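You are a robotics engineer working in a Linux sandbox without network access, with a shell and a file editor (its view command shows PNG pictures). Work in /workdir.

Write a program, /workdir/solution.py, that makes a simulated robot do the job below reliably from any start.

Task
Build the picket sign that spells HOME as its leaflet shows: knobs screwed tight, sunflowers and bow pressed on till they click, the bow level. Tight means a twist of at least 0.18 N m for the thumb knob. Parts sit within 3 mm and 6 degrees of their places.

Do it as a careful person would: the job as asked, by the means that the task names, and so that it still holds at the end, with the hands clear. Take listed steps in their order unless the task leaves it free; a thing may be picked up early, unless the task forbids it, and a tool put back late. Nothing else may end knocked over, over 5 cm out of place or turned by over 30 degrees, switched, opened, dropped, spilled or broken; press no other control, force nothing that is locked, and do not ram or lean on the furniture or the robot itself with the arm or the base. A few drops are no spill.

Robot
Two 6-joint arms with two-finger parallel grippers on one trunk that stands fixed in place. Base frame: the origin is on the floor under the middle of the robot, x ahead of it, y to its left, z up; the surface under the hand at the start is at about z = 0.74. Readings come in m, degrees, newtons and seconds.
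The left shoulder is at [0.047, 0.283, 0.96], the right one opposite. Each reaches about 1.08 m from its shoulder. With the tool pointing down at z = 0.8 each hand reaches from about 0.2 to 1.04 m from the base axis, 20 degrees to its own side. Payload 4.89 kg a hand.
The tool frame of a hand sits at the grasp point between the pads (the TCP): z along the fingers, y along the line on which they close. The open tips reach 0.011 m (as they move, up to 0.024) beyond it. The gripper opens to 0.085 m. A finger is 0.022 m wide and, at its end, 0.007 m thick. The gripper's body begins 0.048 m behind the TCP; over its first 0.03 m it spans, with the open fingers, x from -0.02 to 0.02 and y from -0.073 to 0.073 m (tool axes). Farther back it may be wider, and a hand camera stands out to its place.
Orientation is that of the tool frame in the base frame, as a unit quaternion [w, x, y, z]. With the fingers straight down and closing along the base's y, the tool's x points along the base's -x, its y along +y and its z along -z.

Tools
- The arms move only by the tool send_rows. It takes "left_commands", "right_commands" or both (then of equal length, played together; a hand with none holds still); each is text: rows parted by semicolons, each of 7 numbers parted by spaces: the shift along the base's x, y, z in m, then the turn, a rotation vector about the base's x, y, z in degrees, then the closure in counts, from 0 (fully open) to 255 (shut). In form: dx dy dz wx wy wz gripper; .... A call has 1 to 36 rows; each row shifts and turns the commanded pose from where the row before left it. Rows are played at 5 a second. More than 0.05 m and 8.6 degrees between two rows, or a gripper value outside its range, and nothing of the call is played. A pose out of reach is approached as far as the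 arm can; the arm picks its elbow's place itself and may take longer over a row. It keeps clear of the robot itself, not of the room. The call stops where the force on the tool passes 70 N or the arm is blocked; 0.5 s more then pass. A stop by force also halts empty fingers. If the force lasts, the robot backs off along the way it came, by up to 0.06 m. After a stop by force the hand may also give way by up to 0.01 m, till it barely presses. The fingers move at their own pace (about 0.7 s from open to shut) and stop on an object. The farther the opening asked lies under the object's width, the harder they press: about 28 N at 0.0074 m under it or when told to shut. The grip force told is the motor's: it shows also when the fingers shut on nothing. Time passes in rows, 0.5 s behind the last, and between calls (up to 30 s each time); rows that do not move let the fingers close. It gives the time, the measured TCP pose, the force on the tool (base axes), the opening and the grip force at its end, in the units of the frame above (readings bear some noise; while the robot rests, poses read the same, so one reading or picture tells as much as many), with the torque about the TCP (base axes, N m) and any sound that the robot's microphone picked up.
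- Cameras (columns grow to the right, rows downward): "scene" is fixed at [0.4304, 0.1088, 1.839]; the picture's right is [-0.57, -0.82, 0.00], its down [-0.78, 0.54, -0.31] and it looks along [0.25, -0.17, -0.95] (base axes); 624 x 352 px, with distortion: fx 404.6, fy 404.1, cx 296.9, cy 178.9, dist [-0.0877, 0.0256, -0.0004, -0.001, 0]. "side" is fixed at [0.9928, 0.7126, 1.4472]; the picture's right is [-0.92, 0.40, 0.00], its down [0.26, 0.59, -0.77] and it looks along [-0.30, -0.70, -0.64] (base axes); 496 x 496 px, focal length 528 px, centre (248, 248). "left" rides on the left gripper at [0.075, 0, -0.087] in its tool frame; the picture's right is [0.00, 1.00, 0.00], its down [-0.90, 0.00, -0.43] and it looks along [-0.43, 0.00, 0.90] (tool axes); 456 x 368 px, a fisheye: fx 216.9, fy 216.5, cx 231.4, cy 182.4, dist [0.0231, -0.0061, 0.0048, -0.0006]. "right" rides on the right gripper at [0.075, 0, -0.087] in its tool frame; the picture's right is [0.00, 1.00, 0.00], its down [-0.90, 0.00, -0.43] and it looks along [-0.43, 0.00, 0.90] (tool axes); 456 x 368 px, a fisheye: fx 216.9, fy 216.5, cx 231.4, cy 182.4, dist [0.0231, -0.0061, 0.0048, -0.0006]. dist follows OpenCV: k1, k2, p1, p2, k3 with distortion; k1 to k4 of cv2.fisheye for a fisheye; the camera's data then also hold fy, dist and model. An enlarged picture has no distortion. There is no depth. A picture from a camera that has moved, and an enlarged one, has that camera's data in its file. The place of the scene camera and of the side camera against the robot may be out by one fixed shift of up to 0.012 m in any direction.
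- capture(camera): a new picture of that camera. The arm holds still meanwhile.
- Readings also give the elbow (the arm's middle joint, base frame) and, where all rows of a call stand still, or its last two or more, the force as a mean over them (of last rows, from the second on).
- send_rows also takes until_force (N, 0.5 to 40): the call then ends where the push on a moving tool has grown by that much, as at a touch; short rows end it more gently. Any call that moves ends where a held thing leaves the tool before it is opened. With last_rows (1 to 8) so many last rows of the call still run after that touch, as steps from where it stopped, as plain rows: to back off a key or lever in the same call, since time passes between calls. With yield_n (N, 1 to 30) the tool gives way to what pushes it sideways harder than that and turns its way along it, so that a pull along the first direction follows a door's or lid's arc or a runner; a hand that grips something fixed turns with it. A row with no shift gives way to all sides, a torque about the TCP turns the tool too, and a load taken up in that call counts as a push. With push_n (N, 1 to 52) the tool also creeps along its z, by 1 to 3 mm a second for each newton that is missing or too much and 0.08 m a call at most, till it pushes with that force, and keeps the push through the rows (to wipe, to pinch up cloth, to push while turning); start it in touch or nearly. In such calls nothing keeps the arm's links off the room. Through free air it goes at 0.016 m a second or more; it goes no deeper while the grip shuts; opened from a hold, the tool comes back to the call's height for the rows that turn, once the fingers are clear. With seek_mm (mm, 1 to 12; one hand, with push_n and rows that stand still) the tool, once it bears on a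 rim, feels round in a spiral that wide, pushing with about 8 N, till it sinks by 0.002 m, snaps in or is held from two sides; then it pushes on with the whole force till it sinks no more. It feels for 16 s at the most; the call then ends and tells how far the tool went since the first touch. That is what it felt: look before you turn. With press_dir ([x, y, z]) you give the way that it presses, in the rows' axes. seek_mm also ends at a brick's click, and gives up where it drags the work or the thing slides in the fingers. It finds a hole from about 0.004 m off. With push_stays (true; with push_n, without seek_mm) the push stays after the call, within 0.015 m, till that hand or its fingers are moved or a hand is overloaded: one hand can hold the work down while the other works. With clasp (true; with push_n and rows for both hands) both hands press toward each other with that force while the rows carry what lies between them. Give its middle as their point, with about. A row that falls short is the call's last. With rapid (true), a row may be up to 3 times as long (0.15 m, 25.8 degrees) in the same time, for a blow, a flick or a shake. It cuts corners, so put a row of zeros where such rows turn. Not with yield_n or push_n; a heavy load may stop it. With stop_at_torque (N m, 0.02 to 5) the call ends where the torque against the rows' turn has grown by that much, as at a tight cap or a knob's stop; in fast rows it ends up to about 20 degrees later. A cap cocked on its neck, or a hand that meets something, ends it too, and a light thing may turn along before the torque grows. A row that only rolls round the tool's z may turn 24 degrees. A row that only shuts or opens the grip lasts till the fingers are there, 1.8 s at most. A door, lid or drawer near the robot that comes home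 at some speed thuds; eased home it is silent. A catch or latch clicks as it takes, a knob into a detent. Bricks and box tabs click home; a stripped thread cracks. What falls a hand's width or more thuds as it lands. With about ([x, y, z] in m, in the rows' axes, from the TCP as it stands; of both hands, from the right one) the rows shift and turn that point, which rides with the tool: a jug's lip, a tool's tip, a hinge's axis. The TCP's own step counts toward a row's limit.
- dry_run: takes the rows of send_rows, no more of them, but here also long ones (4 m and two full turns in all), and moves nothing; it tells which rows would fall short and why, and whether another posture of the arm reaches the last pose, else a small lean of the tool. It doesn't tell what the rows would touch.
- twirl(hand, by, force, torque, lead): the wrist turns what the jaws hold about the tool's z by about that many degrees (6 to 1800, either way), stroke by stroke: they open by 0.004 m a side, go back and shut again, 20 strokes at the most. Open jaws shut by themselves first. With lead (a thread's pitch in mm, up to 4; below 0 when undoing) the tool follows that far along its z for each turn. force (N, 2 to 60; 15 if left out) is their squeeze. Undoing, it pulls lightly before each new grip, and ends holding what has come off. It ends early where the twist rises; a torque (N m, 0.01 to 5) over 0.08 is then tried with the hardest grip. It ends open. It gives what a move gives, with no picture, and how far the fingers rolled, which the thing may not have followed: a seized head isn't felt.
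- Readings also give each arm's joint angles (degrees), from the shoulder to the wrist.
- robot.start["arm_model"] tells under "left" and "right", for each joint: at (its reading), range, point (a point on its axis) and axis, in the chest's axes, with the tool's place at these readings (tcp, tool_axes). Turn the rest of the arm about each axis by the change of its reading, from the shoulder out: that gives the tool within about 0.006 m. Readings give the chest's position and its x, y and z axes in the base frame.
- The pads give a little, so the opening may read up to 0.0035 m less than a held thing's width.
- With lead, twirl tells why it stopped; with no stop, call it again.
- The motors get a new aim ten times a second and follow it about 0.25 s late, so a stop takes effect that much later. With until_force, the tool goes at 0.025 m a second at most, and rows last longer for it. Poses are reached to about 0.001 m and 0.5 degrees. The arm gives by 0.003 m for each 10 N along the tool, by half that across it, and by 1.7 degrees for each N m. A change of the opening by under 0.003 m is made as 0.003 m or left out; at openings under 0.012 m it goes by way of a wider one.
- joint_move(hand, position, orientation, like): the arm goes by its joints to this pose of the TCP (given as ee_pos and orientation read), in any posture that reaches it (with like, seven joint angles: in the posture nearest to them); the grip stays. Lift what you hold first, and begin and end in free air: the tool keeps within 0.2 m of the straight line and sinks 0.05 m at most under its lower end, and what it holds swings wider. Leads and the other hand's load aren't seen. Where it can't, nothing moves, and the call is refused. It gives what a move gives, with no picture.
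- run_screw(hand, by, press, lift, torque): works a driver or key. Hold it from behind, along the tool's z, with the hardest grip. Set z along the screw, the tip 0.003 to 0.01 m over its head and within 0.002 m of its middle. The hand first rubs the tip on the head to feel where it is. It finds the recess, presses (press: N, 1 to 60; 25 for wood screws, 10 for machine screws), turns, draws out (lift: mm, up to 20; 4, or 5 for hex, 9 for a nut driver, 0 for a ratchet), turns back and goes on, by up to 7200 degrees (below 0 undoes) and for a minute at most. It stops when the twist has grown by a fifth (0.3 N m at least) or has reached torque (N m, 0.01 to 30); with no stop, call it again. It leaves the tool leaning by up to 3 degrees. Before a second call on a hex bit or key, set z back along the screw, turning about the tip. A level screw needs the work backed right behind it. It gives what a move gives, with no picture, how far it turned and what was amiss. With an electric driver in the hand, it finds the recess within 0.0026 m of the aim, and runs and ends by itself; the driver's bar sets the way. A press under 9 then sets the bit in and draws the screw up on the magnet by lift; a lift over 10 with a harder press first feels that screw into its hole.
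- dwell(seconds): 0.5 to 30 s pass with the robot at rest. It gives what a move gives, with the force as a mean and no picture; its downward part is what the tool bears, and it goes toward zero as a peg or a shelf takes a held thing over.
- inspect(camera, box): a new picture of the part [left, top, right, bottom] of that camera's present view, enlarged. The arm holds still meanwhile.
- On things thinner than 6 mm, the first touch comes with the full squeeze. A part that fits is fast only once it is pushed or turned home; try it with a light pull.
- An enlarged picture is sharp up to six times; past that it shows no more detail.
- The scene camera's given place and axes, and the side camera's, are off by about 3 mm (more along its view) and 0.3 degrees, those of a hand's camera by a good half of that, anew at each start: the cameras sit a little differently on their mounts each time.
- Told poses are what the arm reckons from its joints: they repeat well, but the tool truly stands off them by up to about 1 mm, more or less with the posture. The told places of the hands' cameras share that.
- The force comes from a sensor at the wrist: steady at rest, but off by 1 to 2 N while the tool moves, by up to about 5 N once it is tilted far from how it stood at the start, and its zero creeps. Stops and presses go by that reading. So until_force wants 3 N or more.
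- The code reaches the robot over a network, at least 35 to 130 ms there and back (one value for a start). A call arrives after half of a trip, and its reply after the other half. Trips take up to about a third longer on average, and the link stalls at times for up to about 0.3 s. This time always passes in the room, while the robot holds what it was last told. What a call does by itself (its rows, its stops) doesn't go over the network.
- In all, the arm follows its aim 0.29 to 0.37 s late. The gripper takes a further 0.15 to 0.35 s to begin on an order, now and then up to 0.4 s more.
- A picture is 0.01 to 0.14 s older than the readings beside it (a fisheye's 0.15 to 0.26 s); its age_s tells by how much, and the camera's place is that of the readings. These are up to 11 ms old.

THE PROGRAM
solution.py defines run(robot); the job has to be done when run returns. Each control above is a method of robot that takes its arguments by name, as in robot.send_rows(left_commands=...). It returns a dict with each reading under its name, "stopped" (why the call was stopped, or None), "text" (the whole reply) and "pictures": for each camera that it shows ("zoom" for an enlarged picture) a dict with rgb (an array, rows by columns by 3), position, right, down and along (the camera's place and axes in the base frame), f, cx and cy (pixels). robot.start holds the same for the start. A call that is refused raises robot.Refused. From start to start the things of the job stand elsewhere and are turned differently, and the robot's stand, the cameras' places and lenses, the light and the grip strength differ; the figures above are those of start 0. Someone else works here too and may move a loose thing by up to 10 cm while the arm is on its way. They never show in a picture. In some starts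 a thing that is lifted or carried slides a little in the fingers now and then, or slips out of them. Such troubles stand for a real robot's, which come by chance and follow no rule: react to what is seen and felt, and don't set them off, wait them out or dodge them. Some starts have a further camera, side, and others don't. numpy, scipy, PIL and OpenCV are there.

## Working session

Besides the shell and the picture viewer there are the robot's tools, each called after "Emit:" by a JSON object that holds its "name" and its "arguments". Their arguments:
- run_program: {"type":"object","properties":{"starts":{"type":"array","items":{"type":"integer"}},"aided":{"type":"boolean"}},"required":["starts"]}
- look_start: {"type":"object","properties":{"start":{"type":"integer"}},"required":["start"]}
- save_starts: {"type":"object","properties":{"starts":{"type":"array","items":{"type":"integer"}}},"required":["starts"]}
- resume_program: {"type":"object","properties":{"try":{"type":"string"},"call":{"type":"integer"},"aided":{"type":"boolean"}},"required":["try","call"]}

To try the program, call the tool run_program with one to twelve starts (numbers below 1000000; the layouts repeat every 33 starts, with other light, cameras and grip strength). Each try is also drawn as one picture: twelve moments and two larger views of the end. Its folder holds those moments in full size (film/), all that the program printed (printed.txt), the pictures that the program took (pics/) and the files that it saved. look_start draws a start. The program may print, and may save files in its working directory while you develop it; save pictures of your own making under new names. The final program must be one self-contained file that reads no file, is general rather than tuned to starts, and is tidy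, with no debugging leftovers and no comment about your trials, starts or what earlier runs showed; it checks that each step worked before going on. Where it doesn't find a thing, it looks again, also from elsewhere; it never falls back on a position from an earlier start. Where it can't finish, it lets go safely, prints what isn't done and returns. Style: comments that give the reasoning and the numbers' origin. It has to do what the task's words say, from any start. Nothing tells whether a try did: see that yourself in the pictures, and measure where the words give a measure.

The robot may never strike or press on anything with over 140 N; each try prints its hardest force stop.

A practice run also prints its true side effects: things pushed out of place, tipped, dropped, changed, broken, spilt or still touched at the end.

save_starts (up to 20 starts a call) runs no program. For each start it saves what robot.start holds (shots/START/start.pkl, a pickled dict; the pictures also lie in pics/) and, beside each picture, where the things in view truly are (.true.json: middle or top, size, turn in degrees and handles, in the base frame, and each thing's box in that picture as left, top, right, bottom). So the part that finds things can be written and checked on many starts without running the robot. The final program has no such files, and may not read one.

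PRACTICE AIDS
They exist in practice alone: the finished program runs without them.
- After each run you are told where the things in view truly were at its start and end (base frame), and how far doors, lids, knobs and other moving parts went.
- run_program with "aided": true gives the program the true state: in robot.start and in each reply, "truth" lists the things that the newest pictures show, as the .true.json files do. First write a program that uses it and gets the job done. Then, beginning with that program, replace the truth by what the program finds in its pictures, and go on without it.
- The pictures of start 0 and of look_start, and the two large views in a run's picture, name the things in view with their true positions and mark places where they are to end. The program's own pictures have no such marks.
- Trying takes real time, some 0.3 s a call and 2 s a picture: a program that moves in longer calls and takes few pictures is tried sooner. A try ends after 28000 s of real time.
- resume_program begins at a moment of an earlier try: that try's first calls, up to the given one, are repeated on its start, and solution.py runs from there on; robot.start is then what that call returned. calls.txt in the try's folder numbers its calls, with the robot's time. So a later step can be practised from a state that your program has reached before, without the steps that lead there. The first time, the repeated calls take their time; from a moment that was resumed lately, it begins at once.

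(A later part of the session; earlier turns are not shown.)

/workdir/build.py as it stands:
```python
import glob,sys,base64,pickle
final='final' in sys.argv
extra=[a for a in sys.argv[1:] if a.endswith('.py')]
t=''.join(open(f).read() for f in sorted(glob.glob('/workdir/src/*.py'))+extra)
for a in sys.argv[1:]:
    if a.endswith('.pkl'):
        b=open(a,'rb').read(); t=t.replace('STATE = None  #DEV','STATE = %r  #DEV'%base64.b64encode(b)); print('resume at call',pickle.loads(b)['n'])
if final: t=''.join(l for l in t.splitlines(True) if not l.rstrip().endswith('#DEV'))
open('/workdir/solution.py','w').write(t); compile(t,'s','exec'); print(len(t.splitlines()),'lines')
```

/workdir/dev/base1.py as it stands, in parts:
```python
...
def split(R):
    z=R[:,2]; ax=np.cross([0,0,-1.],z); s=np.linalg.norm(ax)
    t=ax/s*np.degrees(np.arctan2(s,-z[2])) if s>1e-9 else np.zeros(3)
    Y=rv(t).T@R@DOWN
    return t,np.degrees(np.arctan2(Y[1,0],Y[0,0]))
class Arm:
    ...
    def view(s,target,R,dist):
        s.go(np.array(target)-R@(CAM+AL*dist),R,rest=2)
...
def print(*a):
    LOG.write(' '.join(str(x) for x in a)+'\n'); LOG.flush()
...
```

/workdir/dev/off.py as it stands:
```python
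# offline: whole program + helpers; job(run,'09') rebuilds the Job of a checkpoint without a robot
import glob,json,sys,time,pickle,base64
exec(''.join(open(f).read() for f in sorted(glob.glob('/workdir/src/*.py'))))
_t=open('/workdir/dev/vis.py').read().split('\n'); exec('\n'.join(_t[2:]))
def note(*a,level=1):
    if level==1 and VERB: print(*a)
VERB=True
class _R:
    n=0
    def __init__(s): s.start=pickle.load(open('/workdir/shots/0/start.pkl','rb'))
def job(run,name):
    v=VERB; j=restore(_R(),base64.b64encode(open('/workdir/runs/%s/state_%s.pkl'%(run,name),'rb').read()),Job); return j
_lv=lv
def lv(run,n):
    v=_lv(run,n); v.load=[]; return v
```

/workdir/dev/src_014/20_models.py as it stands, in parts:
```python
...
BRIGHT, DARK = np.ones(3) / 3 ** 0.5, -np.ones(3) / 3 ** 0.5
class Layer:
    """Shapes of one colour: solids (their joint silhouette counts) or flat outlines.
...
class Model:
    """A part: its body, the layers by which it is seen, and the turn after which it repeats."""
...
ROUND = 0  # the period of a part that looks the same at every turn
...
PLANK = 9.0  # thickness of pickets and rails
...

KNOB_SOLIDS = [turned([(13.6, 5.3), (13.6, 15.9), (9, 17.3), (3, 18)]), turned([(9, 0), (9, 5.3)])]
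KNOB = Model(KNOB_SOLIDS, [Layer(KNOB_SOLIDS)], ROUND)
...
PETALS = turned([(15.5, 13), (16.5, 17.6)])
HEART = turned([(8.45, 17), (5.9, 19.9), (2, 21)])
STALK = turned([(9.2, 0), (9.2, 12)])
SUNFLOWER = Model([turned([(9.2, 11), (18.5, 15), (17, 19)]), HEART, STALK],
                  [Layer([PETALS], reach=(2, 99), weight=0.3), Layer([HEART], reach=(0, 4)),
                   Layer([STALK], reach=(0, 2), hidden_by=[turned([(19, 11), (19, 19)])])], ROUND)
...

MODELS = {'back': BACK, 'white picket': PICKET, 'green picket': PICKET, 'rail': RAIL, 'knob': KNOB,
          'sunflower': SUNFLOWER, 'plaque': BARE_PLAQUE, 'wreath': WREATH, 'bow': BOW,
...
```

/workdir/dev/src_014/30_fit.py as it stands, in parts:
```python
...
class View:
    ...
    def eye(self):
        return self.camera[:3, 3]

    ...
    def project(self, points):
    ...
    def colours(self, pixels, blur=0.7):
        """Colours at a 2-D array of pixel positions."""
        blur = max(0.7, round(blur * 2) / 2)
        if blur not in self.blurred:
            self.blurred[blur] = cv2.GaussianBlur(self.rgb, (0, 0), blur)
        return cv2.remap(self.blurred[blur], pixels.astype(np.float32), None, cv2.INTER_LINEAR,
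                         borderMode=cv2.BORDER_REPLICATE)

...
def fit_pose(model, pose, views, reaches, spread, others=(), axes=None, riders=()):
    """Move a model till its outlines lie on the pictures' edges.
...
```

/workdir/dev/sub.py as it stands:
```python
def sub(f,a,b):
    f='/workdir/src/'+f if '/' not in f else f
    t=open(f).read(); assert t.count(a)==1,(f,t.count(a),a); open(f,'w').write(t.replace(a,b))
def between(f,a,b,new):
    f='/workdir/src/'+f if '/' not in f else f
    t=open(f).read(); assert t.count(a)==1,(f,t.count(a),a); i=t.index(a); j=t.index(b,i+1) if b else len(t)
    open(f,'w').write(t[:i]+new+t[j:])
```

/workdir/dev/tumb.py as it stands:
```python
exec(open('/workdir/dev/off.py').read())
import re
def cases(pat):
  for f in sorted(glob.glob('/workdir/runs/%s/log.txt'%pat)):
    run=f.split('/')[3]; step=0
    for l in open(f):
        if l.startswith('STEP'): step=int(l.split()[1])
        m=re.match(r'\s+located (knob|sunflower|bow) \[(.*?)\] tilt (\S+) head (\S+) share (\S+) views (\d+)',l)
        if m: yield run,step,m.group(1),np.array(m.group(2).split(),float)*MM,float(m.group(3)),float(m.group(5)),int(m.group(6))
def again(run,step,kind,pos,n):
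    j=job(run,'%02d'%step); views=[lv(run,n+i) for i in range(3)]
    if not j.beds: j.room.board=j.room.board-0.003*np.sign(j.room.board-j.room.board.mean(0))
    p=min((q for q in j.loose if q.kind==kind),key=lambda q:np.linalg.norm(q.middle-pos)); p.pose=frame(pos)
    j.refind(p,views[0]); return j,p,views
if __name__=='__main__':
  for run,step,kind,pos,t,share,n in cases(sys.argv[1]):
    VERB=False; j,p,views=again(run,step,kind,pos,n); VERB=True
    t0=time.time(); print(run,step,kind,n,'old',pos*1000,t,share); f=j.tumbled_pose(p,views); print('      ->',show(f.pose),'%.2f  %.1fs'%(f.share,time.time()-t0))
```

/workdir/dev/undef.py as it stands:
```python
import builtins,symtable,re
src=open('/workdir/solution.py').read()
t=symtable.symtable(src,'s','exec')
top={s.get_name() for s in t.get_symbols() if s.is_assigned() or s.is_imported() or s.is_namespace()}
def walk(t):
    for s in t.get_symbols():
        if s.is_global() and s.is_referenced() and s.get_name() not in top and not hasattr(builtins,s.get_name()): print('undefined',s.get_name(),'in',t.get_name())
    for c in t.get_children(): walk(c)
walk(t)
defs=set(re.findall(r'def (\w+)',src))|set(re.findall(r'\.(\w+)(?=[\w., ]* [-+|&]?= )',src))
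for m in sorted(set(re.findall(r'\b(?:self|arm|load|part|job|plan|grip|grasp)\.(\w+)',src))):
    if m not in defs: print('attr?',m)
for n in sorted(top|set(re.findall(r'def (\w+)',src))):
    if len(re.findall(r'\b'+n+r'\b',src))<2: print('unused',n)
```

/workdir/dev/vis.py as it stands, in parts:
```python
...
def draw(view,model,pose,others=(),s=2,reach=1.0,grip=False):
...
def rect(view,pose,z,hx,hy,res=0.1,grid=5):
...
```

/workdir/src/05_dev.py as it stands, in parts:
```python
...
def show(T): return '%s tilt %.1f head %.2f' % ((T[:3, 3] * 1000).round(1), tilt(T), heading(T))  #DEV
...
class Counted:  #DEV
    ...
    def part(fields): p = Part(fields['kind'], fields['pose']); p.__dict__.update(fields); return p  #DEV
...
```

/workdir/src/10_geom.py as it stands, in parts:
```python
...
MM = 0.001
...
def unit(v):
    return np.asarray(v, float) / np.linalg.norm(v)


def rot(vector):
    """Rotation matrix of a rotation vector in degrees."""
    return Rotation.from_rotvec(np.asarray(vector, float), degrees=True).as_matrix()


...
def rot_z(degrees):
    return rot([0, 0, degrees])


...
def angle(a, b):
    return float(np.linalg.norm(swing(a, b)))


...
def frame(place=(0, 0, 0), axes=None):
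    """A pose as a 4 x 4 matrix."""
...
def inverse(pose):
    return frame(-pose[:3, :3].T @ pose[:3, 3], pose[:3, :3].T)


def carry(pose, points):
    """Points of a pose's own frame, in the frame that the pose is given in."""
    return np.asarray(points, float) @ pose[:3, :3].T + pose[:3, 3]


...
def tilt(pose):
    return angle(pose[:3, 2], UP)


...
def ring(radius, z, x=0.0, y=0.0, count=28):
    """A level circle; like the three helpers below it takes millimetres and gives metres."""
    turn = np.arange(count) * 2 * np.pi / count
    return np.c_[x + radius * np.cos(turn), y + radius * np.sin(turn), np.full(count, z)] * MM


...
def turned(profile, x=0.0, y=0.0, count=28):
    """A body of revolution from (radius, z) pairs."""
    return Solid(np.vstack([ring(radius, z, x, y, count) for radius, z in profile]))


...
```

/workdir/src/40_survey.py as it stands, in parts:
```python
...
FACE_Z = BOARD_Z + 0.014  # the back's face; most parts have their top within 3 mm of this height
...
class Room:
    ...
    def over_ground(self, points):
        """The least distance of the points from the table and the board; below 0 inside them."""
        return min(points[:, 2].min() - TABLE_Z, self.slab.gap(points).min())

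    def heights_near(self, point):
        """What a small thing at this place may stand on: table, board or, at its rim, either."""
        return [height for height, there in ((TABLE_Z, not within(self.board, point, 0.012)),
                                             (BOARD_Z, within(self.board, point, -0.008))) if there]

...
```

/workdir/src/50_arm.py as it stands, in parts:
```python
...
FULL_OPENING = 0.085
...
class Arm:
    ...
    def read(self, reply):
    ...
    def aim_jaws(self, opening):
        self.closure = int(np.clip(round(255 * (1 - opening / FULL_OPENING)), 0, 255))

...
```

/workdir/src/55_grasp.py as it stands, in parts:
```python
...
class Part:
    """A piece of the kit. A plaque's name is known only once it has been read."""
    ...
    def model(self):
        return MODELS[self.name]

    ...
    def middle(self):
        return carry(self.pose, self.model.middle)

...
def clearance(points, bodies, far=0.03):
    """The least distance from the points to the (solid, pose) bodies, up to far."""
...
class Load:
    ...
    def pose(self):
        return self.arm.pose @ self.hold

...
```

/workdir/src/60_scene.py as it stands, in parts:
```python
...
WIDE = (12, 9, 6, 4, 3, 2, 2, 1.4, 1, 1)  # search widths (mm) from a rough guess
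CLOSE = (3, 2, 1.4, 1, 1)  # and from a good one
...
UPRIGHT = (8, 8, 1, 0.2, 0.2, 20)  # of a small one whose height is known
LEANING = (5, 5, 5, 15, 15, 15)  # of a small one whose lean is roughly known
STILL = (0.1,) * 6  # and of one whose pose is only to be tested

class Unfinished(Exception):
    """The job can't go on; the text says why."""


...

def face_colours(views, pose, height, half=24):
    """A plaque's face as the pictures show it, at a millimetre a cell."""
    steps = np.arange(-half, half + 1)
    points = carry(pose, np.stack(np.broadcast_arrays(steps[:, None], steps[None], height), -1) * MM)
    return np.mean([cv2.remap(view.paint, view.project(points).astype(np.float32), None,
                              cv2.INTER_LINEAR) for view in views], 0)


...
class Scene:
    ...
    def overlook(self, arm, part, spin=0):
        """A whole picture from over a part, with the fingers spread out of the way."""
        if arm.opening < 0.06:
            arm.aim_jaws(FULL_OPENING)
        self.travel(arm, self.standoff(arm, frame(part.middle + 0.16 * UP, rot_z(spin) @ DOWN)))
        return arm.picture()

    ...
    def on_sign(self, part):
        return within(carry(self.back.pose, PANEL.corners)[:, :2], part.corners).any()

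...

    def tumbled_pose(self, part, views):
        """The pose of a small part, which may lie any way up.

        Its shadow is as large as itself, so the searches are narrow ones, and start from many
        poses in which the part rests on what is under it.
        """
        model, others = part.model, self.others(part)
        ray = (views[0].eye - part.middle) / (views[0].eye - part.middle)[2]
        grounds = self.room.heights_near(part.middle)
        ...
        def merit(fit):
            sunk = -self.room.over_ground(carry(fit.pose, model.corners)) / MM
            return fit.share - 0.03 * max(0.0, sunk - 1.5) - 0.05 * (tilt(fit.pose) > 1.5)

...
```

View /workdir/m.png

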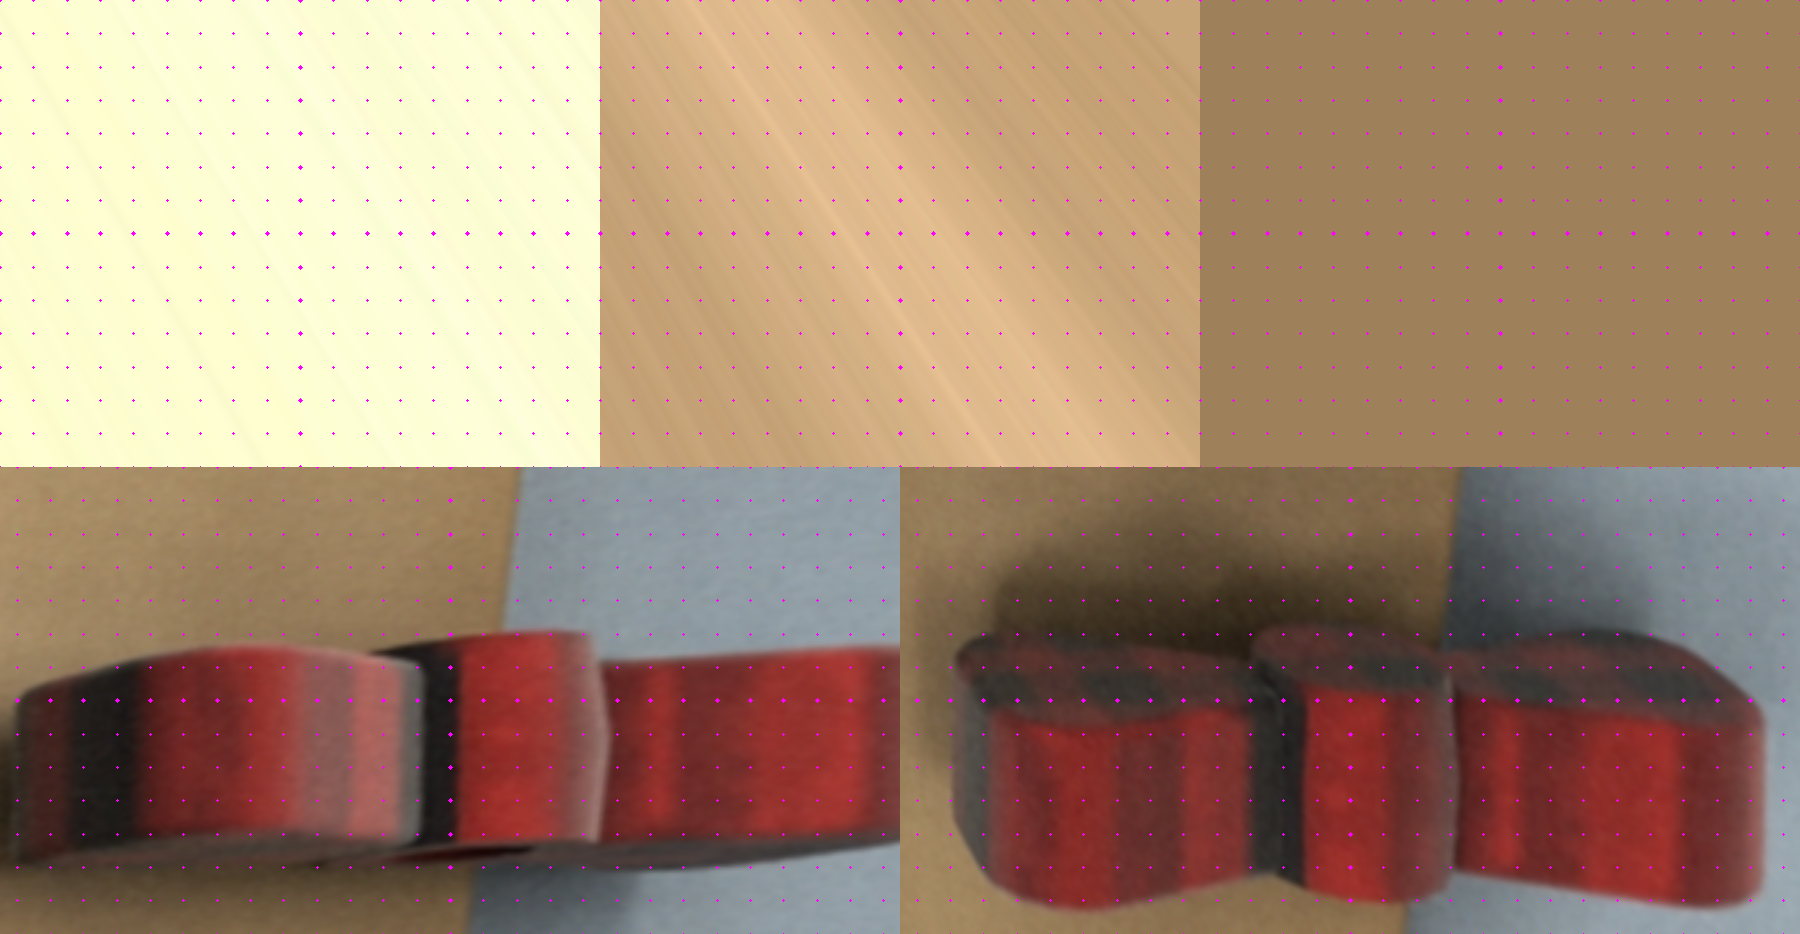

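```bash
cd /workdir; cat > /tmp/a.py <<'EOF'
exec(open('/workdir/dev/off.py').read())
R='016_start7'; j=job(R,'00')
def fitit(kind,n,pos,head=0):
    views=[lv(R,n+i) for i in range(3)]
    p=Part(kind,frame(np.array(pos)*MM,rot_z(head))); j.loose=[p]; f=j.tumbled_pose(p,views); return f,views
ims=[]
def prof(view,pose,plane,h=18,res=0.06):
    z=pose[:3,2]; e=view.eye-pose[:3,3]; u=unit(np.cross(z,e)) if plane is None else pose[:3,plane]
    T=frame(pose[:3,3]+z*0.010,np.c_[z,u,np.cross(z,u)])
    print(angle(z,e))
    return rect(view,T,0,14,h,res,grid=2)
f,v=fitit('knob',63,(565,-226,749)); ims+= [prof(v[1],f.pose,None),prof(v[2],f.pose,None)]; print(show(f.pose))
b=[cv2.resize(draw(x,KNOB,f.pose,s=2),(600,520)) for x in v[1:]]
f,v=fitit('sunflower',80,(702,223,749)); ims+= [prof(v[1],f.pose,None)]; b+=[cv2.resize(draw(v[1],SUNFLOWER,f.pose,s=2),(600,520))]
cv2.imwrite('/workdir/m.png',np.vstack([np.hstack(ims)[:,:1800],np.hstack(b)[:,:1800]]))
EOF
python3 /tmp/a.py
```

```text
      upright 0.38 [ 565.58 -227.68  751.7 ] tilt 0.04 head 7.93 others ['0.71@91', '0.50@51', '0.48@51', '0.48@51', '0.45@112', '0.38@140']
72.66185998836815
105.73779556531758
[ 565.5  -215.64  763.21] tilt 91.08 head 0.35
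      upright 0.35 [701.52 223.53 748.58] tilt 0.01 head -2.90 others ['0.79@48', '0.78@48', '0.38@94', '0.30@170', '0.26@33', '0.25@27']
76.47422035065091
```

View /workdir/m.png

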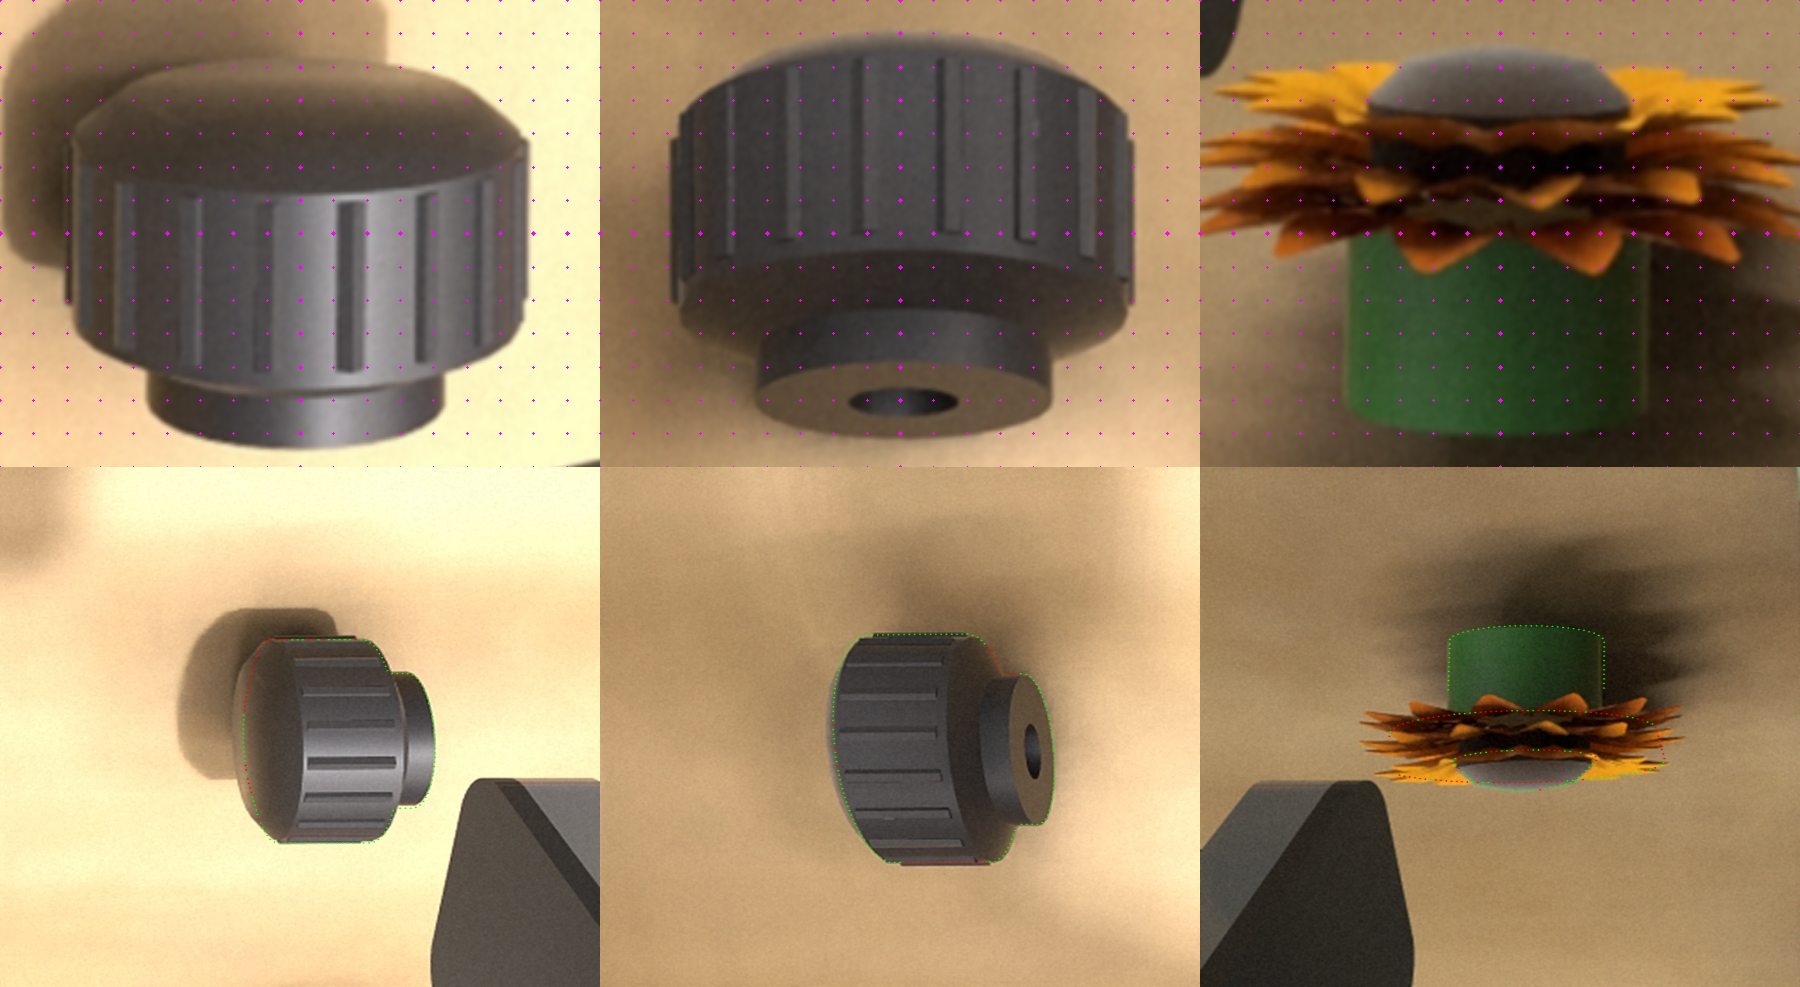

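```bash
cd /workdir; cat > /tmp/e.py <<'EOF'
exec(open('/workdir/dev/sub.py').read())
sub('20_models.py',"""KNOB_SOLIDS = [turned([(13.6, 5.3), (13.6, 15.9), (9, 17.3), (3, 18)]), turned([(9, 0), (9, 5.3)])]""",
"""KNOB_SOLIDS = [turned([(9, 3), (13.6, 5.1), (13.6, 15.9), (9.7, 17.9)]), turned([(9, 0), (9, 3)])]""")
sub('20_models.py',"""MODELS = {'back'""","""# The mouth of the hole under a knob, a sunflower or the bow, in a frame turned upside down.
BORE = Model([STALK], [Layer([ring(3.2, 0)], DARK)])

MODELS = {'back'""")
sub('60_scene.py',"""def face_colours(""",'''def bore_evidence(views, pose):
    """From -1 to 1: whether a hole shows under a small part, in the pictures that face its foot."""
    foot = pose @ frame(axes=rot([180, 0, 0]))
    facing = [view for view in views if angle(foot[:3, 2], view.eye - foot[:3, 3]) < 75]
    fit = fit_pose(BORE, foot, facing, (1.4, 1, 0.7), (1, 1) + STILL[2:]) if facing else None
    return np.clip((fit.share - 0.55) / 0.25, -1, 1) if fit and fit.count else 0.0


def face_colours(''')
sub('60_scene.py',"""        if arm.opening < 0.06:
            arm.aim_jaws(FULL_OPENING)
""","""        arm.aim_jaws(FULL_OPENING)
""")
EOF
python3 /tmp/e.py
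cat > /tmp/a.py <<'EOF'
exec(open('/workdir/dev/tumb.py').read().split("if __name__")[0])
VERB=False
def raw(views,pose):
    foot = pose @ frame(axes=rot([180, 0, 0])); o=[]
    for v in views:
        a=angle(foot[:3, 2], v.eye - foot[:3, 3])
        if a<80:
            f=fit_pose(BORE, foot, [v], (1.4, 1, 0.7), (1, 1) + STILL[2:]); o.append('%.0f:%.2f'%(a,f.share))
    return o
for pat in ('016_start7','015_start[48]','015_start1[058]'):
  for run,step,kind,pos,t,share,n in cases(pat):
    if kind=='sunflower' or kind=='knob' and t<5 and pat!='016_start7' and step!=6: continue
    j=job(run,'%02d'%step); views=[lv(run,n+i) for i in range(3)]; model=MODELS[kind]
    l=[l for l in open('/workdir/runs/%s/log.txt'%run) if 'located' in l and 'views %d '%n in l][0]; h=float(l.split('head')[1].split()[0])
    if pat=='016_start7':
        p=Part(kind,frame(pos+({63:(0,-.01,-.014),31:(0,0,-.006)}.get(n,0)),rot_z(h if n!=31 else 78))); j.loose=[p]
    else: j,p,views=again(run,step,kind,pos,n)
    f=j.tumbled_pose(p,views); mid=frame(model.middle)
    g=fit_pose(model,f.pose@mid@frame(axes=rot([0,180,0]))@inverse(mid),views,CLOSE,LEANING)
    print(run,kind,n,'tilt %.0f share %.2f'%(tilt(f.pose),f.share),raw(views[1:],f.pose),'| mirrored %.0f %.2f'%(tilt(g.pose),g.share),raw(views[1:],g.pose))
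EOF
python3 /tmp/a.py
```

```text
016_start7 bow 24 tilt 0 share 0.78 [] | mirrored 178 0.73 ['34:0.58', '21:0.52']
016_start7 bow 31 tilt 88 share 0.76 [] | mirrored 92 0.64 ['70:0.77']
016_start7 bow 38 tilt 0 share 0.77 [] | mirrored 180 0.72 ['36:0.96', '22:0.89']
016_start7 bow 43 tilt 1 share 0.77 [] | mirrored 179 0.74 ['37:0.00', '22:0.92']
016_start7 knob 46 tilt 1 share 0.69 [] | mirrored 180 0.70 ['37:0.00', '22:0.49']
016_start7 knob 53 tilt 1 share 0.77 [] | mirrored 179 0.77 ['36:0.24', '23:0.39']
016_start7 knob 56 tilt 0 share 0.76 [] | mirrored 178 0.76 ['38:0.21', '21:0.46']
016_start7 knob 63 tilt 90 share 0.75 ['75:0.99'] | mirrored 89 0.47 ['77:0.40']
016_start7 knob 70 tilt 177 share 0.74 ['39:0.89', '21:0.92'] | mirrored 3 0.74 []
015_start4 knob 96 tilt 0 share 0.67 [] | mirrored 176 0.68 ['33:0.06', '24:0.21']
015_start4 bow 249 tilt 91 share 0.82 ['58:0.99'] | mirrored 95 0.69 []
015_start4 bow 256 tilt 89 share 0.75 ['61:0.97'] | mirrored 97 0.61 []
015_start4 bow 274 tilt 98 share 0.82 ['51:0.97', '74:0.96'] | mirrored 82 0.67 []
015_start4 bow 277 tilt 93 share 0.84 ['49:0.88'] | mirrored 87 0.73 []
015_start4 bow 292 tilt 93 share 0.81 ['49:0.84'] | mirrored 87 0.71 []
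015_start4 bow 304 tilt 59 share 0.83 [] | mirrored 121 0.75 ['56:0.56']
015_start4 bow 326 tilt 147 share 0.99 ['54:0.49', '59:0.12'] | mirrored 46 0.23 []
015_start4 bow 333 tilt 1 share 0.71 [] | mirrored 178 0.70 ['35:0.61', '19:0.54']
015_start8 knob 90 tilt 0 share 0.75 [] | mirrored 177 0.76 ['33:0.00', '21:0.15']
015_start8 knob 102 tilt 50 share 0.78 [] | mirrored 130 0.75 ['24:0.09', '44:0.10']
015_start8 bow 262 tilt 1 share 0.86 [] | mirrored 179 0.74 ['41:0.37', '44:0.40']
015_start8 bow 269 tilt 1 share 0.77 [] | mirrored 179 0.73 ['36:0.47', '23:0.36']
015_start10 knob 90 tilt 1 share 0.76 [] | mirrored 179 0.76 ['36:0.07', '22:0.20']
015_start10 bow 241 tilt 0 share 0.86 [] | mirrored 180 0.83 ['35:0.61', '21:0.51']
015_start15 knob 120 tilt 1 share 0.80 [] | mirrored 180 0.80 ['36:0.08', '23:0.16']
015_start15 bow 267 tilt 0 share 0.83 [] | mirrored 179 0.79 ['36:0.50', '28:0.22']
015_start18 knob 90 tilt 1 share 0.79 [] | mirrored 179 0.78 ['38:0.21', '22:0.35']
015_start18 knob 126 tilt 162 share 0.72 ['27:0.29', '36:0.28'] | mirrored 18 0.72 []
```

```bash
cd /workdir; cat > /tmp/e.py <<'EOF'
exec(open('/workdir/dev/sub.py').read())
between('60_scene.py',"def bore_evidence(","def face_colours(",'''def bore_evidence(views, pose):
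    """From -1 to 1: whether a hole shows under a small part, in the pictures that face its foot.

    A hole has a clean round edge and is far darker than its rim, which the bow's tartan isn't.
    """
    foot, votes = pose @ frame(axes=rot([180, 0, 0])), []
    for view in views:
        if angle(foot[:3, 2], view.eye - foot[:3, 3]) < 70:
            fit = fit_pose(BORE, foot, [view], (1.4, 1, 0.7), (1, 1) + STILL[2:])
            hole, rim = (np.median(view.colours(view.project(carry(fit.pose, ring(radius, 0)))[None])[..., 1])
                         for radius in (1.6, 4.4))
            note('        bore %.2f %.2f' % (fit.share, hole / rim), level=2)  #DEV
            votes += [1 if fit.share > 0.65 and hole < 0.7 * rim else -1] if fit.count else []
    return np.mean(votes) if votes else 0.0


''')
between('60_scene.py',"        def merit(fit):","        upright = max(",'''        def merit(fit):
            """A pose inside something else hides its outline, so few points make a poor fit."""
            corners = carry(fit.pose, model.corners)
            sunk = -min(self.room.over_ground(corners), clearance(corners, others) + 2 * MM) / MM
            return fit.share * min(1.0, fit.count / 120) - 0.03 * max(0.0, sunk - 1.5)

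''')
between('60_scene.py',"        fits = [fit_pose(model, fit.pose, views, CLOSE, LEANING, others)\n",None,'''        # Upside down, a knob or the bow has much the same outline: only the hole tells.
        over = frame(model.middle) @ frame(axes=rot([0, 180, 0])) @ frame(-model.middle)
        poses = [fit.pose for fit in sorted(fits, key=merit)[-4:]]
        fits = [upright] + [fit_pose(model, pose, views, CLOSE, LEANING, others)
                            for pose in poses + [poses[-1] @ over, upright.pose @ over]]
        merits = [merit(fit) + 0.2 * bore_evidence(views[1:], fit.pose) + 0.05 * (fit is upright)
                  for fit in fits]
        note('      poses', ['%.2f@%.0f' % (m, tilt(f.pose)) for m, f in zip(merits, fits)])  #DEV
        return fits[int(np.argmax(merits))]
''')
EOF
python3 /tmp/e.py
cat > /tmp/a.py <<'EOF'
exec(open('/workdir/dev/tumb.py').read().split("if __name__")[0])
VERB=False
OUT=[]
def note(*a,level=1):
    if a[0].strip().startswith(('bore','poses')): OUT.append(' '.join(str(x) for x in a).strip().replace("'",''))
for pat in ('016_start7','015_start[48]','015_start1[058]'):
  for run,step,kind,pos,t,share,n in cases(pat):
    if kind!='bow' and t<5 and pat!='016_start7' and step not in (6,12): continue
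    j=job(run,'%02d'%step); views=[lv(run,n+i) for i in range(3)]; model=MODELS[kind]
    l=[l for l in open('/workdir/runs/%s/log.txt'%run) if 'located' in l and 'views %d '%n in l][0]; h=float(l.split('head')[1].split()[0])
    if pat=='016_start7':
        p=Part(kind,frame(pos+({63:(0,-.01,-.014),31:(0,0,-.006),80:(.009,0,-.006),97:(-.005,-.009,-.006)}.get(n,0)),rot_z(h if n!=31 else 78))); j.loose=[p]
    else: j,p,views=again(run,step,kind,pos,n)
    OUT.clear(); f=j.tumbled_pose(p,views)
    print(run,kind,n,'tilt %.0f share %.2f'%(tilt(f.pose),f.share),f.count,OUT[-1],[o[5:] for o in OUT[:-1]][-3:])
EOF
python3 /tmp/a.py
```

```text
016_start7 bow 24 tilt 0 share 0.78 414 poses [0.83@0, 0.76@1, 0.76@1, 0.76@1, 0.76@1, 0.53@178, 0.53@178] ['0.52 1.02', '0.58 1.04', '0.52 1.02']
016_start7 bow 31 tilt 88 share 0.76 353 poses [0.29@0, 0.45@92, 0.44@92, 0.76@88, 0.76@88, 0.45@93, 0.01@174] ['0.77 1.01', '0.51 0.68', '0.45 0.79']
016_start7 bow 38 tilt 180 share 0.72 390 poses [0.81@0, 0.92@180, 0.76@0, 0.76@0, 0.77@0, 0.92@180, 0.92@180] ['0.89 0.10', '0.96 0.04', '0.89 0.10']
016_start7 bow 43 tilt 179 share 0.74 287 poses [0.81@0, 0.77@1, 0.77@1, 0.77@1, 0.77@1, 0.94@179, 0.94@179] ['0.92 0.05', '0.00 1.73', '0.92 0.05']
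016_start7 knob 46 tilt 0 share 0.69 274 poses [0.74@0, 0.50@179, 0.50@180, 0.49@180, 0.50@180, 0.70@0, 0.49@180] ['0.48 0.99', '0.00 1.01', '0.43 0.99']
016_start7 knob 53 tilt 0 share 0.77 321 poses [0.82@0, 0.77@1, 0.57@180, 0.76@1, 0.77@1, 0.57@179, 0.58@179] ['0.37 0.99', '0.34 1.10', '0.44 0.99']
016_start7 knob 56 tilt 0 share 0.76 324 poses [0.81@0, 0.77@2, 0.77@2, 0.56@178, 0.56@178, 0.77@2, 0.56@178] ['0.49 1.00', '0.21 1.05', '0.46 1.01']
016_start7 knob 63 tilt 90 share 0.75 315 poses [0.42@0, 0.56@54, 0.56@54, 0.55@54, 0.75@90, 0.49@89, 0.19@175] ['0.46 1.24', '0.47 1.02']
016_start7 knob 70 tilt 177 share 0.74 307 poses [0.74@0, 0.94@177, 0.94@177, 0.93@177, 0.94@177, 0.69@3, 0.94@177] ['0.92 0.11', '0.91 0.08', '0.91 0.11']
016_start7 sunflower 73 tilt 0 share 0.83 179 poses [0.88@0, 0.83@2, 0.84@2, 0.84@2, 0.83@2, 0.07@165, 0.06@165] ['0.48 0.98', '0.49 0.93', '0.59 0.98']
016_start7 sunflower 80 tilt 48 share 0.84 247 poses [0.41@0, 0.49@82, 0.25@95, 0.84@48, 0.84@48, -0.18@136, 0.28@170] ['0.47 0.91', '0.68 0.68', '0.54 1.12']
016_start7 sunflower 83 tilt 0 share 0.84 181 poses [0.89@0, 0.84@0, 0.82@0, 0.85@0, 0.84@0, 0.09@169, 0.09@169] ['0.58 0.95', '0.41 0.93', '0.49 0.98']
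016_start7 sunflower 90 tilt 0 share 0.86 181 poses [0.91@0, 0.87@1, 0.87@1, 0.88@1, 0.85@1, 0.08@166, 0.07@167] ['0.45 1.04', '0.46 0.96', '0.44 1.02']
016_start7 sunflower 97 tilt 49 share 0.80 207 poses [0.51@0, 0.78@49, 0.79@49, 0.80@49, 0.78@49, -0.03@131, 0.08@167] ['0.46 0.88', '0.59 0.98', '0.66 0.82']
015_start4 knob 96 tilt 0 share 0.67 320 poses [0.72@0, 0.48@176, 0.68@4, 0.48@176, 0.48@176, 0.68@4, 0.48@176] ['0.25 0.98', '0.06 1.12', '0.21 0.98']
015_start4 sunflower 168 tilt 0 share 0.84 181 poses [0.89@0, 0.85@2, 0.84@2, 0.85@2, 0.85@2, 0.03@164, 0.01@169] ['0.46 1.02', '0.47 0.80', '0.43 1.00']
015_start4 bow 249 tilt 91 share 0.82 362 poses [0.54@0, 1.02@91, 1.02@91, 1.02@91, 1.02@91, 0.69@95, 0.28@174] ['0.99 0.14', '0.45 0.95', '0.36 0.92']
015_start4 bow 256 tilt 89 share 0.75 367 poses [0.52@0, 0.95@89, 0.95@89, 0.95@89, 0.95@89, 0.61@97, 0.27@175] ['0.97 0.12', '0.44 0.98', '0.43 0.94']
015_start4 bow 274 tilt 98 share 0.82 281 poses [0.51@0, 1.02@98, 1.02@98, 1.02@98, 1.02@98, 0.68@82, 0.32@176] ['0.97 0.15', '0.00 1.03', '0.61 0.98']
015_start4 bow 277 tilt 93 share 0.84 340 poses [0.49@0, 1.02@104, 1.04@93, 1.04@93, 1.04@93, 0.73@87, 0.31@170] ['0.88 0.14', '0.00 1.00', '0.61 0.95']
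015_start4 bow 292 tilt 93 share 0.81 326 poses [0.53@0, 1.01@93, 1.00@103, 1.01@93, 1.01@93, 0.71@87, 0.34@168] ['0.84 0.20', '0.00 0.97', '0.59 1.00']
015_start4 bow 304 tilt 59 share 0.83 340 poses [0.45@0, 0.83@59, 0.83@59, 0.82@59, 0.83@59, 0.55@121, 0.44@150] ['0.56 1.00', '0.00 0.99', '0.51 1.12']
015_start4 bow 326 tilt 80 share 0.61 147 poses [0.47@0, 0.53@46, 0.32@134, 0.53@80, 0.52@51, 0.53@126, 0.24@170] ['0.46 0.53', '0.59 0.72', '0.35 1.09']
015_start4 bow 333 tilt 0 share 0.70 410 poses [0.75@0, 0.50@178, 0.70@1, 0.71@1, 0.70@1, 0.50@178, 0.50@178] ['0.52 1.00', '0.61 0.94', '0.53 1.01']
015_start8 knob 90 tilt 0 share 0.75 322 poses [0.80@0, 0.76@3, 0.55@177, 0.74@3, 0.55@177, 0.75@3, 0.56@177] ['0.24 0.97', '0.00 1.09', '0.15 0.97']
015_start8 knob 102 tilt 50 share 0.78 313 poses [0.68@0, 0.55@130, 0.78@50, 0.77@50, 0.78@50, 0.55@130, 0.45@176] ['0.13 0.96', '0.29 1.00', '0.18 1.01']
015_start8 sunflower 169 tilt 0 share 0.84 181 poses [0.89@0, 0.83@2, 0.83@2, 0.85@2, 0.84@2, 0.03@166, 0.04@164] ['0.31 0.97', '0.39 0.87', '0.13 1.00']
015_start8 sunflower 172 tilt 0 share 0.86 180 poses [0.91@0, 0.86@2, 0.86@2, 0.86@2, 0.86@1, 0.05@165, 0.05@165] ['0.12 1.01', '0.41 0.95', '0.13 1.02']
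015_start8 sunflower 175 tilt 0 share 0.84 182 poses [0.89@0, 0.87@1, 0.85@1, 0.87@1, 0.86@1, 0.09@164, 0.09@163] ['0.03 0.99', '0.43 0.82', '0.12 1.00']
015_start8 sunflower 187 tilt 0 share 0.83 181 poses [0.88@0, 0.83@1, 0.82@0, 0.83@1, 0.82@1, 0.06@161, 0.02@164] ['0.03 1.03', '0.36 0.90', '0.17 1.00']
015_start8 bow 262 tilt 0 share 0.85 348 poses [0.90@0, 0.86@1, 0.86@1, 0.86@1, 0.86@1, 0.54@179, 0.54@179] ['0.37 1.02', '0.37 0.98', '0.38 1.02']
015_start8 bow 269 tilt 0 share 0.76 395 poses [0.81@0, 0.77@1, 0.77@1, 0.77@1, 0.77@1, 0.53@179, 0.53@179] ['0.39 0.95', '0.46 1.01', '0.39 0.96']
015_start10 knob 90 tilt 0 share 0.75 323 poses [0.80@0, 0.56@179, 0.56@179, 0.76@1, 0.76@1, 0.56@179, 0.56@179] ['0.20 1.01', '0.08 1.10', '0.18 1.01']
015_start10 sunflower 166 tilt 0 share 0.82 182 poses [0.87@0, 0.81@2, 0.80@2, 0.81@2, 0.80@2, 0.02@164, 0.01@166] ['0.00 1.01', '0.44 0.90', '0.00 1.02']
015_start10 bow 241 tilt 0 share 0.86 373 poses [0.91@0, 0.63@180, 0.86@0, 0.86@0, 0.86@0, 0.63@180, 0.63@180] ['0.53 0.93', '0.61 0.95', '0.51 0.93']
015_start15 knob 120 tilt 0 share 0.79 324 poses [0.84@0, 0.60@180, 0.80@1, 0.60@179, 0.79@1, 0.60@179, 0.60@180] ['0.18 1.01', '0.07 1.09', '0.11 1.01']
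015_start15 sunflower 192 tilt 0 share 0.84 182 poses [0.89@0, 0.83@1, 0.83@1, 0.84@1, 0.83@1, -0.04@169, 0.08@163] ['0.41 1.00', '0.43 0.91', '0.40 1.00']
015_start15 bow 267 tilt 0 share 0.83 399 poses [0.88@0, 0.58@179, 0.83@1, 0.83@1, 0.83@1, 0.59@179, 0.59@179] ['0.22 1.01', '0.50 0.98', '0.22 1.01']
015_start18 knob 90 tilt 0 share 0.79 326 poses [0.84@0, 0.79@1, 0.58@179, 0.79@1, 0.79@1, 0.58@179, 0.59@179] ['0.35 1.00', '0.25 1.10', '0.37 0.99']
015_start18 knob 126 tilt 18 share 0.73 314 poses [0.59@0, 0.52@162, 0.72@17, 0.52@162, 0.52@163, 0.73@18, 0.52@162] ['0.21 1.00', '0.28 1.05', '0.23 0.99']
```

```bash
cd /workdir; cp /tmp/a.py dev/tumb2.py; cat > /tmp/e.py <<'EOF'
exec(open('/workdir/dev/sub.py').read())
between('60_scene.py',"def bore_evidence(","def face_colours(",'''def bore_evidence(views, pose):
    """From -1 to 1: whether a hole shows under a small part, in the pictures that face its foot.

    A hole has under a fifth of its rim's brightness; the bow's tartan keeps over half in green.
    """
    foot, votes = pose @ frame(axes=rot([180, 0, 0])), []
    for view in views:
        if angle(foot[:3, 2], view.eye - foot[:3, 3]) < 70:
            fit = fit_pose(BORE, foot, [view], (1.4, 1, 0.7), (1, 1) + STILL[2:])
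            rings = carry(fit.pose, [ring(1.6, 0), ring(4.4, 0)])
            hole, rim = np.median(view.colours(view.project(rings))[..., 1], axis=1)
            note('        bore %.2f %.2f' % (fit.share, hole / rim), level=2)  #DEV
            votes += [1 if fit.share > 0.6 and hole < 0.45 * rim else -1] if fit.count else []
    return np.mean(votes) if votes else 0.0


''')
between('60_scene.py',"    def tumbled_pose(",None,'''    def resting_poses(self, part, view, turns):
        """Poses that fit a small part's colour match, turned so and lying on what may be under it."""
        model, ray = part.model, (view.eye - part.middle) / (view.eye - part.middle)[2]
        grounds = self.room.heights_near(part.middle)
        if self.on_sign(part):
            grounds += [FACE_Z + layers * PLANK * MM for layers in range(5)]
        for ground, turn in itertools.product(grounds, turns):
            axes = part.pose[:3, :3] @ turn
            rise = ground - ((model.corners - model.middle) @ axes[2]).min() - part.middle[2]
            yield frame(part.middle + ray * rise, axes) @ frame(-model.middle)

    def tumbled_pose(self, part, views):
        """The pose of a small part, which may lie any way up.

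        Its shadow is as large as itself, so the searches are narrow ones, from many starts.
        """
        model, others = part.model, self.others(part)

        def merit(fit):
            """A pose inside something else hides its outline, so few points make a poor fit."""
            corners = carry(fit.pose, model.corners)
            sunk = -min(self.room.over_ground(corners), clearance(corners, others) + 2 * MM) / MM
            return fit.share * min(1.0, fit.count / 120) - 0.03 * max(0.0, sunk - 1.5)

        upright = max((fit_pose(model, pose, views, WIDE[2:], UPRIGHT, others)
                       for pose in self.resting_poses(part, views[0], [np.eye(3)])), key=merit)
        turns = ROUND_TUMBLES if model.period == ROUND else BOW_TUMBLES
        fits = [fit_pose(model, pose, views, (6, 4, 3, 2, 2), LEANING, others)
                for pose in self.resting_poses(part, views[0], turns)]
        # Upside down, a knob or the bow has much the same outline: only the hole tells.
        over = frame(model.middle, rot([0, 180, 0])) @ frame(-model.middle)
        poses = [fit.pose for fit in sorted(fits, key=merit)[-4:]]
        fits = [upright] + [fit_pose(model, pose, views, CLOSE, LEANING, others)
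                            for pose in poses + [poses[-1] @ over, upright.pose @ over]]
        merits = [merit(fit) + 0.2 * bore_evidence(views[1:], fit.pose) + 0.05 * (fit is upright)
                  for fit in fits]
        note('      poses', ['%.2f@%.0f' % (m, tilt(f.pose)) for m, f in zip(merits, fits)])  #DEV
        return fits[int(np.argmax(merits))]
''')
sub('60_scene.py',"""

class Unfinished(""","""
# Turns from which the search for a small part's pose starts; knobs and sunflowers rest at about 50.
ROUND_TUMBLES = [rot(rot_z(turn)[0] * lean) for lean, step in ((20, 90), (50, 45), (90, 45), (165, 90))
                 for turn in range(0, 360, step)]
BOW_TUMBLES = [rot([pitch, 0, 0]) @ rot([0, roll, 0])
               for pitch in (-15, 0, 15) for roll in range(-135, 181, 45)]


class Unfinished(""")
EOF
python3 /tmp/e.py; time python3 dev/tumb2.py | cut -c1-150 | grep -v "tilt 0 "
```

```text
016_start7 bow 31 tilt 88 share 0.76 353 poses [0.29@0, 0.44@92, 0.45@92, 0.45@92, 0.76@88, 0.45@92, 0.01@174] ['0.72 1.01', '0.51 0.68', '0.45 0.79']
016_start7 bow 38 tilt 180 share 0.72 390 poses [0.81@0, 0.92@180, 0.77@0, 0.77@0, 0.77@0, 0.92@180, 0.92@180] ['0.89 0.10', '0.96 0.04', '0.89 0.10']
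016_start7 bow 43 tilt 179 share 0.74 287 poses [0.81@0, 0.77@1, 0.77@1, 0.77@1, 0.77@1, 0.94@179, 0.94@179] ['0.92 0.05', '0.00 1.73', '0.92 0.05']
016_start7 knob 63 tilt 90 share 0.75 314 poses [0.42@0, 0.56@54, 0.56@54, 0.56@54, 0.75@90, 0.50@89, 0.19@175] ['0.46 1.24', '0.47 1.02']
016_start7 knob 70 tilt 177 share 0.74 311 poses [0.74@0, 0.94@177, 0.93@177, 0.94@177, 0.94@177, 0.69@3, 0.94@177] ['0.91 0.11', '0.91 0.08', '0.91 0
016_start7 sunflower 80 tilt 48 share 0.85 247 poses [0.41@0, 0.33@29, 0.27@94, 0.85@48, 0.84@48, -0.08@128, 0.08@170] ['0.43 0.87', '0.68 0.68', '0.5
016_start7 sunflower 97 tilt 49 share 0.80 206 poses [0.51@0, 0.80@49, 0.80@49, 0.79@49, 0.79@49, -0.04@131, 0.08@167] ['0.45 0.86', '0.59 0.98', '0.6
015_start4 bow 249 tilt 91 share 0.83 362 poses [0.54@0, 1.03@91, 1.02@91, 1.03@91, 1.02@91, 0.69@95, 0.28@174] ['0.99 0.14', '0.45 0.95', '0.36 0.92'
015_start4 bow 256 tilt 89 share 0.75 367 poses [0.52@0, 0.95@89, 0.95@89, 0.95@89, 0.95@89, 0.61@97, 0.27@175] ['0.97 0.12', '0.44 0.98', '0.43 0.94'
015_start4 bow 274 tilt 98 share 0.82 281 poses [0.51@0, 1.02@98, 1.02@98, 1.02@98, 1.02@98, 0.67@82, 0.32@176] ['0.97 0.15', '0.00 1.03', '0.61 0.98'
015_start4 bow 277 tilt 93 share 0.84 340 poses [0.55@0, 1.04@93, 1.04@93, 1.04@93, 1.04@93, 0.73@87, 0.34@173] ['0.88 0.14', '0.00 0.99', '0.62 0.95'
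015_start4 bow 292 tilt 93 share 0.81 326 poses [0.55@0, 1.01@93, 1.01@93, 1.00@103, 1.01@93, 0.71@87, 0.33@176] ['0.84 0.20', '0.47 1.23', '0.57 0.94
015_start4 bow 304 tilt 59 share 0.83 340 poses [0.45@0, 0.83@59, 0.83@59, 0.83@59, 0.82@59, 0.55@121, 0.44@152] ['0.56 1.00', '0.00 0.98', '0.43 1.00
015_start4 bow 326 tilt 55 share 0.80 316 poses [0.47@0, 0.69@124, 0.68@124, 0.68@124, 0.80@55, 0.68@124, 0.24@170] ['0.59 0.72', '0.35 1.09']
015_start8 knob 102 tilt 50 share 0.78 313 poses [0.68@0, 0.55@130, 0.78@50, 0.77@50, 0.77@50, 0.54@130, 0.45@176] ['0.06 0.97', '0.29 1.00', '0.18 1.
015_start18 knob 126 tilt 18 share 0.73 314 poses [0.59@0, 0.52@162, 0.72@18, 0.72@18, 0.52@162, 0.73@18, 0.52@162] ['0.22 0.99', '0.28 1.05', '0.23 0
real	1m41.852s
user	1m41.867s
sys	0m0.172s
```

```bash
cd /workdir; cat > /tmp/e.py <<'EOF'
exec(open('/workdir/dev/sub.py').read())
between('20_models.py',"SUNFLOWER = Model(","PLATE_OUTLINE",'''SUNFLOWER = Model([turned([(9.2, 11), (18.5, 15), (17, 19)]), HEART, STALK], [
    Layer([PETALS], reach=(2, 99), weight=0.3),
    Layer([HEART], reach=(0, 4), hidden_by=[turned([(17, 12), (17, 15)])]),
    Layer([STALK], reach=(0, 2), hidden_by=[turned([(19, 11), (19, 19)])])], ROUND)

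''')
EOF
python3 /tmp/e.py; python3 build.py; python3 dev/undef.py
```

```text
2204 lines
attr? bearing
attr? out
attr? stretch
attr? twist
unused __getattr__
unused os
unused run
```

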